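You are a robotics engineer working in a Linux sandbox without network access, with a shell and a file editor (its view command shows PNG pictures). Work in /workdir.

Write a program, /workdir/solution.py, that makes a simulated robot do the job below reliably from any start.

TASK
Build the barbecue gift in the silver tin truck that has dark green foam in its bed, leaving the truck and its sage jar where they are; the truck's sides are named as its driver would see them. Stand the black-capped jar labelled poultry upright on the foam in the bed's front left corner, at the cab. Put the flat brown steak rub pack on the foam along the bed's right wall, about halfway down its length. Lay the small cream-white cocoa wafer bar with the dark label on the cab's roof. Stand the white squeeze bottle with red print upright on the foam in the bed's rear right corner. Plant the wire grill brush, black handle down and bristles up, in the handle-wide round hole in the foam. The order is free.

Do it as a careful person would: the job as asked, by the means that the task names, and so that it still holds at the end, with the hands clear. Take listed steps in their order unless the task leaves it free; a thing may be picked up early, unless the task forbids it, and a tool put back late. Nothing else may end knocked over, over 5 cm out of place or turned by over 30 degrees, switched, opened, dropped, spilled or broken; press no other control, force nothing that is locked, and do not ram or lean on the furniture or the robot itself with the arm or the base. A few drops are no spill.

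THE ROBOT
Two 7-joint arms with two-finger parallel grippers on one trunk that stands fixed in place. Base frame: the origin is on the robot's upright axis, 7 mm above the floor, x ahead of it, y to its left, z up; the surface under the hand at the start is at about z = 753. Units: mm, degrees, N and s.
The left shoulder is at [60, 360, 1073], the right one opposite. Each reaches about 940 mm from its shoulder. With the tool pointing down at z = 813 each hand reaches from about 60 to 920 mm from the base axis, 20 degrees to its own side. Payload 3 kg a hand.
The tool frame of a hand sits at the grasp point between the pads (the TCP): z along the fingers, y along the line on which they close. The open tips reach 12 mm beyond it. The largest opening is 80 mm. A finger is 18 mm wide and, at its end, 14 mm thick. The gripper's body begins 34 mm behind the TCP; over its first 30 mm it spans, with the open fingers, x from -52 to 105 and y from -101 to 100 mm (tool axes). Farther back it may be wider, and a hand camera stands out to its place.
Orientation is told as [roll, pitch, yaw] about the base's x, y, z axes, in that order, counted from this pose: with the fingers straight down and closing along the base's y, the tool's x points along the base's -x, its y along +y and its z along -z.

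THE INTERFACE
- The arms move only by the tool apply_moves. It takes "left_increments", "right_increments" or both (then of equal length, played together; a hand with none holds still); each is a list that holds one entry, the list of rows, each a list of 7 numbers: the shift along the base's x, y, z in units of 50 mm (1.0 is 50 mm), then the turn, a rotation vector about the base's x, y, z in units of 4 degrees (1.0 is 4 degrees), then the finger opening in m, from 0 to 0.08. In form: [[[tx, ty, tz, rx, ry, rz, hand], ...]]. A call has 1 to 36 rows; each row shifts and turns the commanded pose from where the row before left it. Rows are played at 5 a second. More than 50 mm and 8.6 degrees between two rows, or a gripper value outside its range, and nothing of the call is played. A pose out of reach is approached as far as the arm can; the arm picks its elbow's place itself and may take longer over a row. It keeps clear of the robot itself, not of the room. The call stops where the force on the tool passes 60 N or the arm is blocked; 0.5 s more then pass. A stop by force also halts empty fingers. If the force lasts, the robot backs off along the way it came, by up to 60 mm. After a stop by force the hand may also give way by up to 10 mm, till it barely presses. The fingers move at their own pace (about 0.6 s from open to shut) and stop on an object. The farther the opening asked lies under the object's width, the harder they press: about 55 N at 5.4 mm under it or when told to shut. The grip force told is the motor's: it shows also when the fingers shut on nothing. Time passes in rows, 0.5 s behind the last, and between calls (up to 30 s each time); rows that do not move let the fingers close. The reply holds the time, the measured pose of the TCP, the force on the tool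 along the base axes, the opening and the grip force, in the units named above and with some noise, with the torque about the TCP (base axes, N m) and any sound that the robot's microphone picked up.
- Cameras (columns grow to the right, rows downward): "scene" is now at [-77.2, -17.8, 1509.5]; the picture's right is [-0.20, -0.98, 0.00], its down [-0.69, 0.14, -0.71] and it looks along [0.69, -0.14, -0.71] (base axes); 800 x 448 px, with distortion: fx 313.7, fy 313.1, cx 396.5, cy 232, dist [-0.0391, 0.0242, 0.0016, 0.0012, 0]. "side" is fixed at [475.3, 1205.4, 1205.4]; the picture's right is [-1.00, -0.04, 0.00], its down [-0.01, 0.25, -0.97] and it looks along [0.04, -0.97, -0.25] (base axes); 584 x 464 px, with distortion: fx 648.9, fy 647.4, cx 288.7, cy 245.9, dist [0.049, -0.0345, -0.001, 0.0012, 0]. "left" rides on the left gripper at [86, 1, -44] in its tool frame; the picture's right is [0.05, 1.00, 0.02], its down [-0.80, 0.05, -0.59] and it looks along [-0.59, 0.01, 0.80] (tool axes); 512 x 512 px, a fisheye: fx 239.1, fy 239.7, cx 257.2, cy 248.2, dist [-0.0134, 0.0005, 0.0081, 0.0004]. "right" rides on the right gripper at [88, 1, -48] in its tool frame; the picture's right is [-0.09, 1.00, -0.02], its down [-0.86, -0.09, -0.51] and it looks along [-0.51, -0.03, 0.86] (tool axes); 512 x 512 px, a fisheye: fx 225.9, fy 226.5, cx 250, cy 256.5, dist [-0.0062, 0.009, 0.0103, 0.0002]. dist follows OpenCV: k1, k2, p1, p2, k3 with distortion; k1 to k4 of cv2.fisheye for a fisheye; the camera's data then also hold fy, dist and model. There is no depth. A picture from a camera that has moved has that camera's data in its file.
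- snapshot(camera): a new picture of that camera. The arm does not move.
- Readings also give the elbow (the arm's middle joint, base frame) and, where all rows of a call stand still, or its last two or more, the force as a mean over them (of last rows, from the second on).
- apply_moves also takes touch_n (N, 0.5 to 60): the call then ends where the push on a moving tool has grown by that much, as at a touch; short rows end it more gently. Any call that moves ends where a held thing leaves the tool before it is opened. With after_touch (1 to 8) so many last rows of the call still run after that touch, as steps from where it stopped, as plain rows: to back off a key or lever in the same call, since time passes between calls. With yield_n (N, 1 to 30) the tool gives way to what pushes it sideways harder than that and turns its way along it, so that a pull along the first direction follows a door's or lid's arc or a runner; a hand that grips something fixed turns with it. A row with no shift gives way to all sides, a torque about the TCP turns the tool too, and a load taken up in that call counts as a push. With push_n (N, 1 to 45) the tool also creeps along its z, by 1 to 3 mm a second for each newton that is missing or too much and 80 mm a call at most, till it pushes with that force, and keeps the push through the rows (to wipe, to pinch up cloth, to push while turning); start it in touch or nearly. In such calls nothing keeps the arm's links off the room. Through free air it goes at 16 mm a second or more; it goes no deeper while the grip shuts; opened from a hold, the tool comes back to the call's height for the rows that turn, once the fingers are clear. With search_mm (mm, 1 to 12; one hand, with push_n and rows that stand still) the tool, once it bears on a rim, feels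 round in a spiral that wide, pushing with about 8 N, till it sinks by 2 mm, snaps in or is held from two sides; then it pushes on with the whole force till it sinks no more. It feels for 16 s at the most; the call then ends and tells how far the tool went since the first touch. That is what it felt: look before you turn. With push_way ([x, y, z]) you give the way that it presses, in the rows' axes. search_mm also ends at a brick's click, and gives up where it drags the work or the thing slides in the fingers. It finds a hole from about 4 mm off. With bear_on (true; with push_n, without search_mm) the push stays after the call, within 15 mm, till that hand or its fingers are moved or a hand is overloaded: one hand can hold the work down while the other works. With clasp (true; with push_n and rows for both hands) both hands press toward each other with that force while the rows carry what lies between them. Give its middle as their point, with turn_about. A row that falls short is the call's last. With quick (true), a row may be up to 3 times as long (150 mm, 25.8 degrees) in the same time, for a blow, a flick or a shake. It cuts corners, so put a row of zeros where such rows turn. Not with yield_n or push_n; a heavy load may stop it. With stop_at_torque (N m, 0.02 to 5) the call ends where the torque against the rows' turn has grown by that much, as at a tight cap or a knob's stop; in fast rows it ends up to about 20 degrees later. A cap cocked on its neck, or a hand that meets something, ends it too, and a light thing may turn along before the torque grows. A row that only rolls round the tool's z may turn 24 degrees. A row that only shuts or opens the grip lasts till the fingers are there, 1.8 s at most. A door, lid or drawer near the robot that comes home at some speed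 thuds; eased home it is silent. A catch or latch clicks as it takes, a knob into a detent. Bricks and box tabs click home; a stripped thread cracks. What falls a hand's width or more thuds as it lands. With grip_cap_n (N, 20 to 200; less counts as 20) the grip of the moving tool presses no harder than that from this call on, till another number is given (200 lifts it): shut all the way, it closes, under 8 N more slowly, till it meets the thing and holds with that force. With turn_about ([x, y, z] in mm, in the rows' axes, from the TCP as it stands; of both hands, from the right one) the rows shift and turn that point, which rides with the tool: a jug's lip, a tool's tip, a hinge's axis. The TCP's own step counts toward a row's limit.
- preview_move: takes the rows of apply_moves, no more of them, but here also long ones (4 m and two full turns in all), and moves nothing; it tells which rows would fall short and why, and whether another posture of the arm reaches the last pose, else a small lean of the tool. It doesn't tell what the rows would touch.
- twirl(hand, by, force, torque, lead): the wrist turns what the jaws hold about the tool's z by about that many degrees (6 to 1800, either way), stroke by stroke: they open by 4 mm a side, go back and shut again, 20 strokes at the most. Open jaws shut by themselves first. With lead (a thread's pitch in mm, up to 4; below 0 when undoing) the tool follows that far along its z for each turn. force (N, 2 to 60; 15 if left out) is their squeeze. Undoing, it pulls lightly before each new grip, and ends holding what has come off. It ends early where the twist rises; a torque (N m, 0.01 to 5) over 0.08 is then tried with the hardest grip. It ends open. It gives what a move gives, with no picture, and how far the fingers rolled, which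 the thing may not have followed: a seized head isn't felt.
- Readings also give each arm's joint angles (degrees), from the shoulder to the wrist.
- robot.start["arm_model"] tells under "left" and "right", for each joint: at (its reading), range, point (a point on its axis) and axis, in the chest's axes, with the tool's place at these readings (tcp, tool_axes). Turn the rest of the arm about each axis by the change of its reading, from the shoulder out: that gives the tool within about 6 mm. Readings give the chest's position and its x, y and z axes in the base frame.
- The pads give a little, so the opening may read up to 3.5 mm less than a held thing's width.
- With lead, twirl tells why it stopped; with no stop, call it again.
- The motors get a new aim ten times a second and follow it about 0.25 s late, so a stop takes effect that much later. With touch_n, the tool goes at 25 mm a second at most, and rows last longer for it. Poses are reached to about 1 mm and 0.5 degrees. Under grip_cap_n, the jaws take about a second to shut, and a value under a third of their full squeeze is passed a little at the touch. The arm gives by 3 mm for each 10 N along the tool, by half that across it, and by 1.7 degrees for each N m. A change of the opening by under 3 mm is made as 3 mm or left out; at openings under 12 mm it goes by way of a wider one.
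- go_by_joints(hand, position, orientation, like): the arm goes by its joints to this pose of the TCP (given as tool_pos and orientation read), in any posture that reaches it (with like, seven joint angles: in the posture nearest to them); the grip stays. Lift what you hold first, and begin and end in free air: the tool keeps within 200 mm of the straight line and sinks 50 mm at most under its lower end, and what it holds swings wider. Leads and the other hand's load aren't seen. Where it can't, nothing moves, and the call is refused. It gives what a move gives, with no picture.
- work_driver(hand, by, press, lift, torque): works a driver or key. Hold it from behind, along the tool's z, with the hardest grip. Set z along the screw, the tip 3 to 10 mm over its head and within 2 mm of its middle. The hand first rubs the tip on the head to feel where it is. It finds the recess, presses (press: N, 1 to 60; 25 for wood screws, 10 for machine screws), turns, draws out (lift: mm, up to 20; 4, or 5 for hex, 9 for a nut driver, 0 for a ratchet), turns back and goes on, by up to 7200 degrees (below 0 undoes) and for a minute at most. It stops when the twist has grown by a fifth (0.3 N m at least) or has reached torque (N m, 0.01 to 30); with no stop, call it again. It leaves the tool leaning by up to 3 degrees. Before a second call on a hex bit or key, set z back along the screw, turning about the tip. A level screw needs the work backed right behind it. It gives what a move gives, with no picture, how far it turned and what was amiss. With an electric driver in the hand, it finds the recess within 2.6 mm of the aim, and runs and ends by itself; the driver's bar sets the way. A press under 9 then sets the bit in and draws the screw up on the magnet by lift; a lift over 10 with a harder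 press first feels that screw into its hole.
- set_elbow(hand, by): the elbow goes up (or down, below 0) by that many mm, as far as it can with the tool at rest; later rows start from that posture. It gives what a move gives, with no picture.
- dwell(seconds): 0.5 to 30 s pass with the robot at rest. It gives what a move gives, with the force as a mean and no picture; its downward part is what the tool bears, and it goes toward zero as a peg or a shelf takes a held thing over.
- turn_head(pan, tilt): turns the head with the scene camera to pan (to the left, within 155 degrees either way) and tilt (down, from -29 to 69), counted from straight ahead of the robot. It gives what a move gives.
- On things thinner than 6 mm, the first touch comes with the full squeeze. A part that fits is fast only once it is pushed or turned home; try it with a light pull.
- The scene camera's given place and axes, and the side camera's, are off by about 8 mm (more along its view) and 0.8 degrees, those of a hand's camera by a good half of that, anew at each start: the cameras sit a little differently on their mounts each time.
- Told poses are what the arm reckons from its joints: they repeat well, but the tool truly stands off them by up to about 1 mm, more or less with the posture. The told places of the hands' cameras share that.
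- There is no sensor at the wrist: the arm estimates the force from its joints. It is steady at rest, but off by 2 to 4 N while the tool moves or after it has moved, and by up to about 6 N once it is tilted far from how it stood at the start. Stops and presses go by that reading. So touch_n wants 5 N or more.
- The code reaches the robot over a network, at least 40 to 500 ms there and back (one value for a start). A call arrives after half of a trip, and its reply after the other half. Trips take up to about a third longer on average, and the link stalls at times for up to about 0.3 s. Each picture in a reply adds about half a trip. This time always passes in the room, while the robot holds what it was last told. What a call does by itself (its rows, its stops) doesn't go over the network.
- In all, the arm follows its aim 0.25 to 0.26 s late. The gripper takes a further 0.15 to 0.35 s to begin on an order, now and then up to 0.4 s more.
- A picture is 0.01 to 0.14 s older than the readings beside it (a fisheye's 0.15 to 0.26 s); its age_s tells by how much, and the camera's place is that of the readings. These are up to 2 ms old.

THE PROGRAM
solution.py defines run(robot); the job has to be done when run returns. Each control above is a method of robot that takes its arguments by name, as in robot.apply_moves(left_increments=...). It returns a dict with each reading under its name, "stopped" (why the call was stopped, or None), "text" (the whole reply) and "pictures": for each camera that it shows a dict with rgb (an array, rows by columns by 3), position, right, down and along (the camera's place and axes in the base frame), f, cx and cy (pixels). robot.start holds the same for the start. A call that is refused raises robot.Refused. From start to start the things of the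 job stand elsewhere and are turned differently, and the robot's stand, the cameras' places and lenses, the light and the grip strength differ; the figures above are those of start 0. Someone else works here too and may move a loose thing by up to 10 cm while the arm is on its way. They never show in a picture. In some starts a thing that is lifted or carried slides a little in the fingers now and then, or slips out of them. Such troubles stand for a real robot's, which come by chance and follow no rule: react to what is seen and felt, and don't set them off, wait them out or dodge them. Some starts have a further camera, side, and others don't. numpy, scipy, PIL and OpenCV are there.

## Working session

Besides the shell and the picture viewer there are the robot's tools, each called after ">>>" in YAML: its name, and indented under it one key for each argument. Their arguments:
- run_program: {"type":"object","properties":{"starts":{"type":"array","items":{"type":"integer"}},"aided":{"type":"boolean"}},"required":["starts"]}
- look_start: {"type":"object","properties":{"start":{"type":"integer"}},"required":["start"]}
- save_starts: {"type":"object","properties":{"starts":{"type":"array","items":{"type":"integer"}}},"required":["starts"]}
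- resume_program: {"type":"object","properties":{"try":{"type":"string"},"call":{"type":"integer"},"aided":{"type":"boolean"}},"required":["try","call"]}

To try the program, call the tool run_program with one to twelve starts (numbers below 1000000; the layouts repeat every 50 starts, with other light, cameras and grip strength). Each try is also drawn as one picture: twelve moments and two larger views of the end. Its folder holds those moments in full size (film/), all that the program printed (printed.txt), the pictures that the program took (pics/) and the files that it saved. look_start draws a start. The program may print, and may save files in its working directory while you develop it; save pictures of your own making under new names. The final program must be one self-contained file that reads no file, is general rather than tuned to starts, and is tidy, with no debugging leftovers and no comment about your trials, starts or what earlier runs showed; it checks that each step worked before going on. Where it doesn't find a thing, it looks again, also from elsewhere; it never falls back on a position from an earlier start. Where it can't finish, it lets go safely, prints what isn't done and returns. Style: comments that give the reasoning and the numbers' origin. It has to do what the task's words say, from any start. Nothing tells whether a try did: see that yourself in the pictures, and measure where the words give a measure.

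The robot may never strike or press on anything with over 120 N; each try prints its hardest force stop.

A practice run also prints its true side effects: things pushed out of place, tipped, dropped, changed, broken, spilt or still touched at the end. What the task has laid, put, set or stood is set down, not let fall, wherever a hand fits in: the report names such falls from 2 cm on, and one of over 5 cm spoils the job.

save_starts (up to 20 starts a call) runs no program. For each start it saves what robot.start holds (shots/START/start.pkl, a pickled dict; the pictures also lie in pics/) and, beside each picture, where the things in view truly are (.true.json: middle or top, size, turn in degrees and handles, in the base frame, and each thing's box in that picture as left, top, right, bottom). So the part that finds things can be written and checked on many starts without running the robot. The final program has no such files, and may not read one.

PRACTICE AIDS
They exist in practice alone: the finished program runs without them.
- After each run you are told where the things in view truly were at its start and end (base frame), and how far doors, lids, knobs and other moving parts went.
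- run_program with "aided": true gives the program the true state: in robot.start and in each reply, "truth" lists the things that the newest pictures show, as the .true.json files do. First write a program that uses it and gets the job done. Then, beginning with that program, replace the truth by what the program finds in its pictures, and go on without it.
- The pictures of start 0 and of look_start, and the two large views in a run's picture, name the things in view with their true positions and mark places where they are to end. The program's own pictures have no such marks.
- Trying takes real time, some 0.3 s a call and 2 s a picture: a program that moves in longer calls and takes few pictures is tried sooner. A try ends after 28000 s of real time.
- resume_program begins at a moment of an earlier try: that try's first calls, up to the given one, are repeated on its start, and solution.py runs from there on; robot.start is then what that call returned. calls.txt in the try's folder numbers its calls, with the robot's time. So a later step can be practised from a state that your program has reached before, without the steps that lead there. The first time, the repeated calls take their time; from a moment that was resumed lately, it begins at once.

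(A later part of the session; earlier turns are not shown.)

View /workdir/v/a.png

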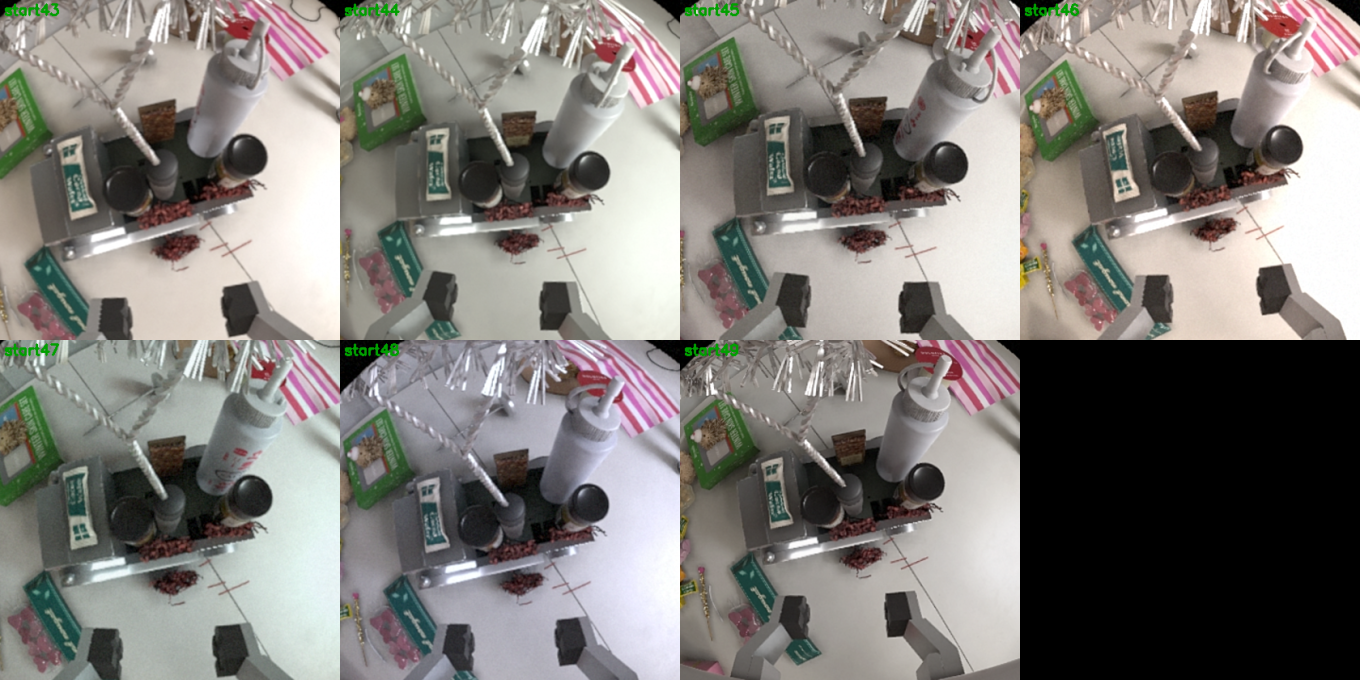

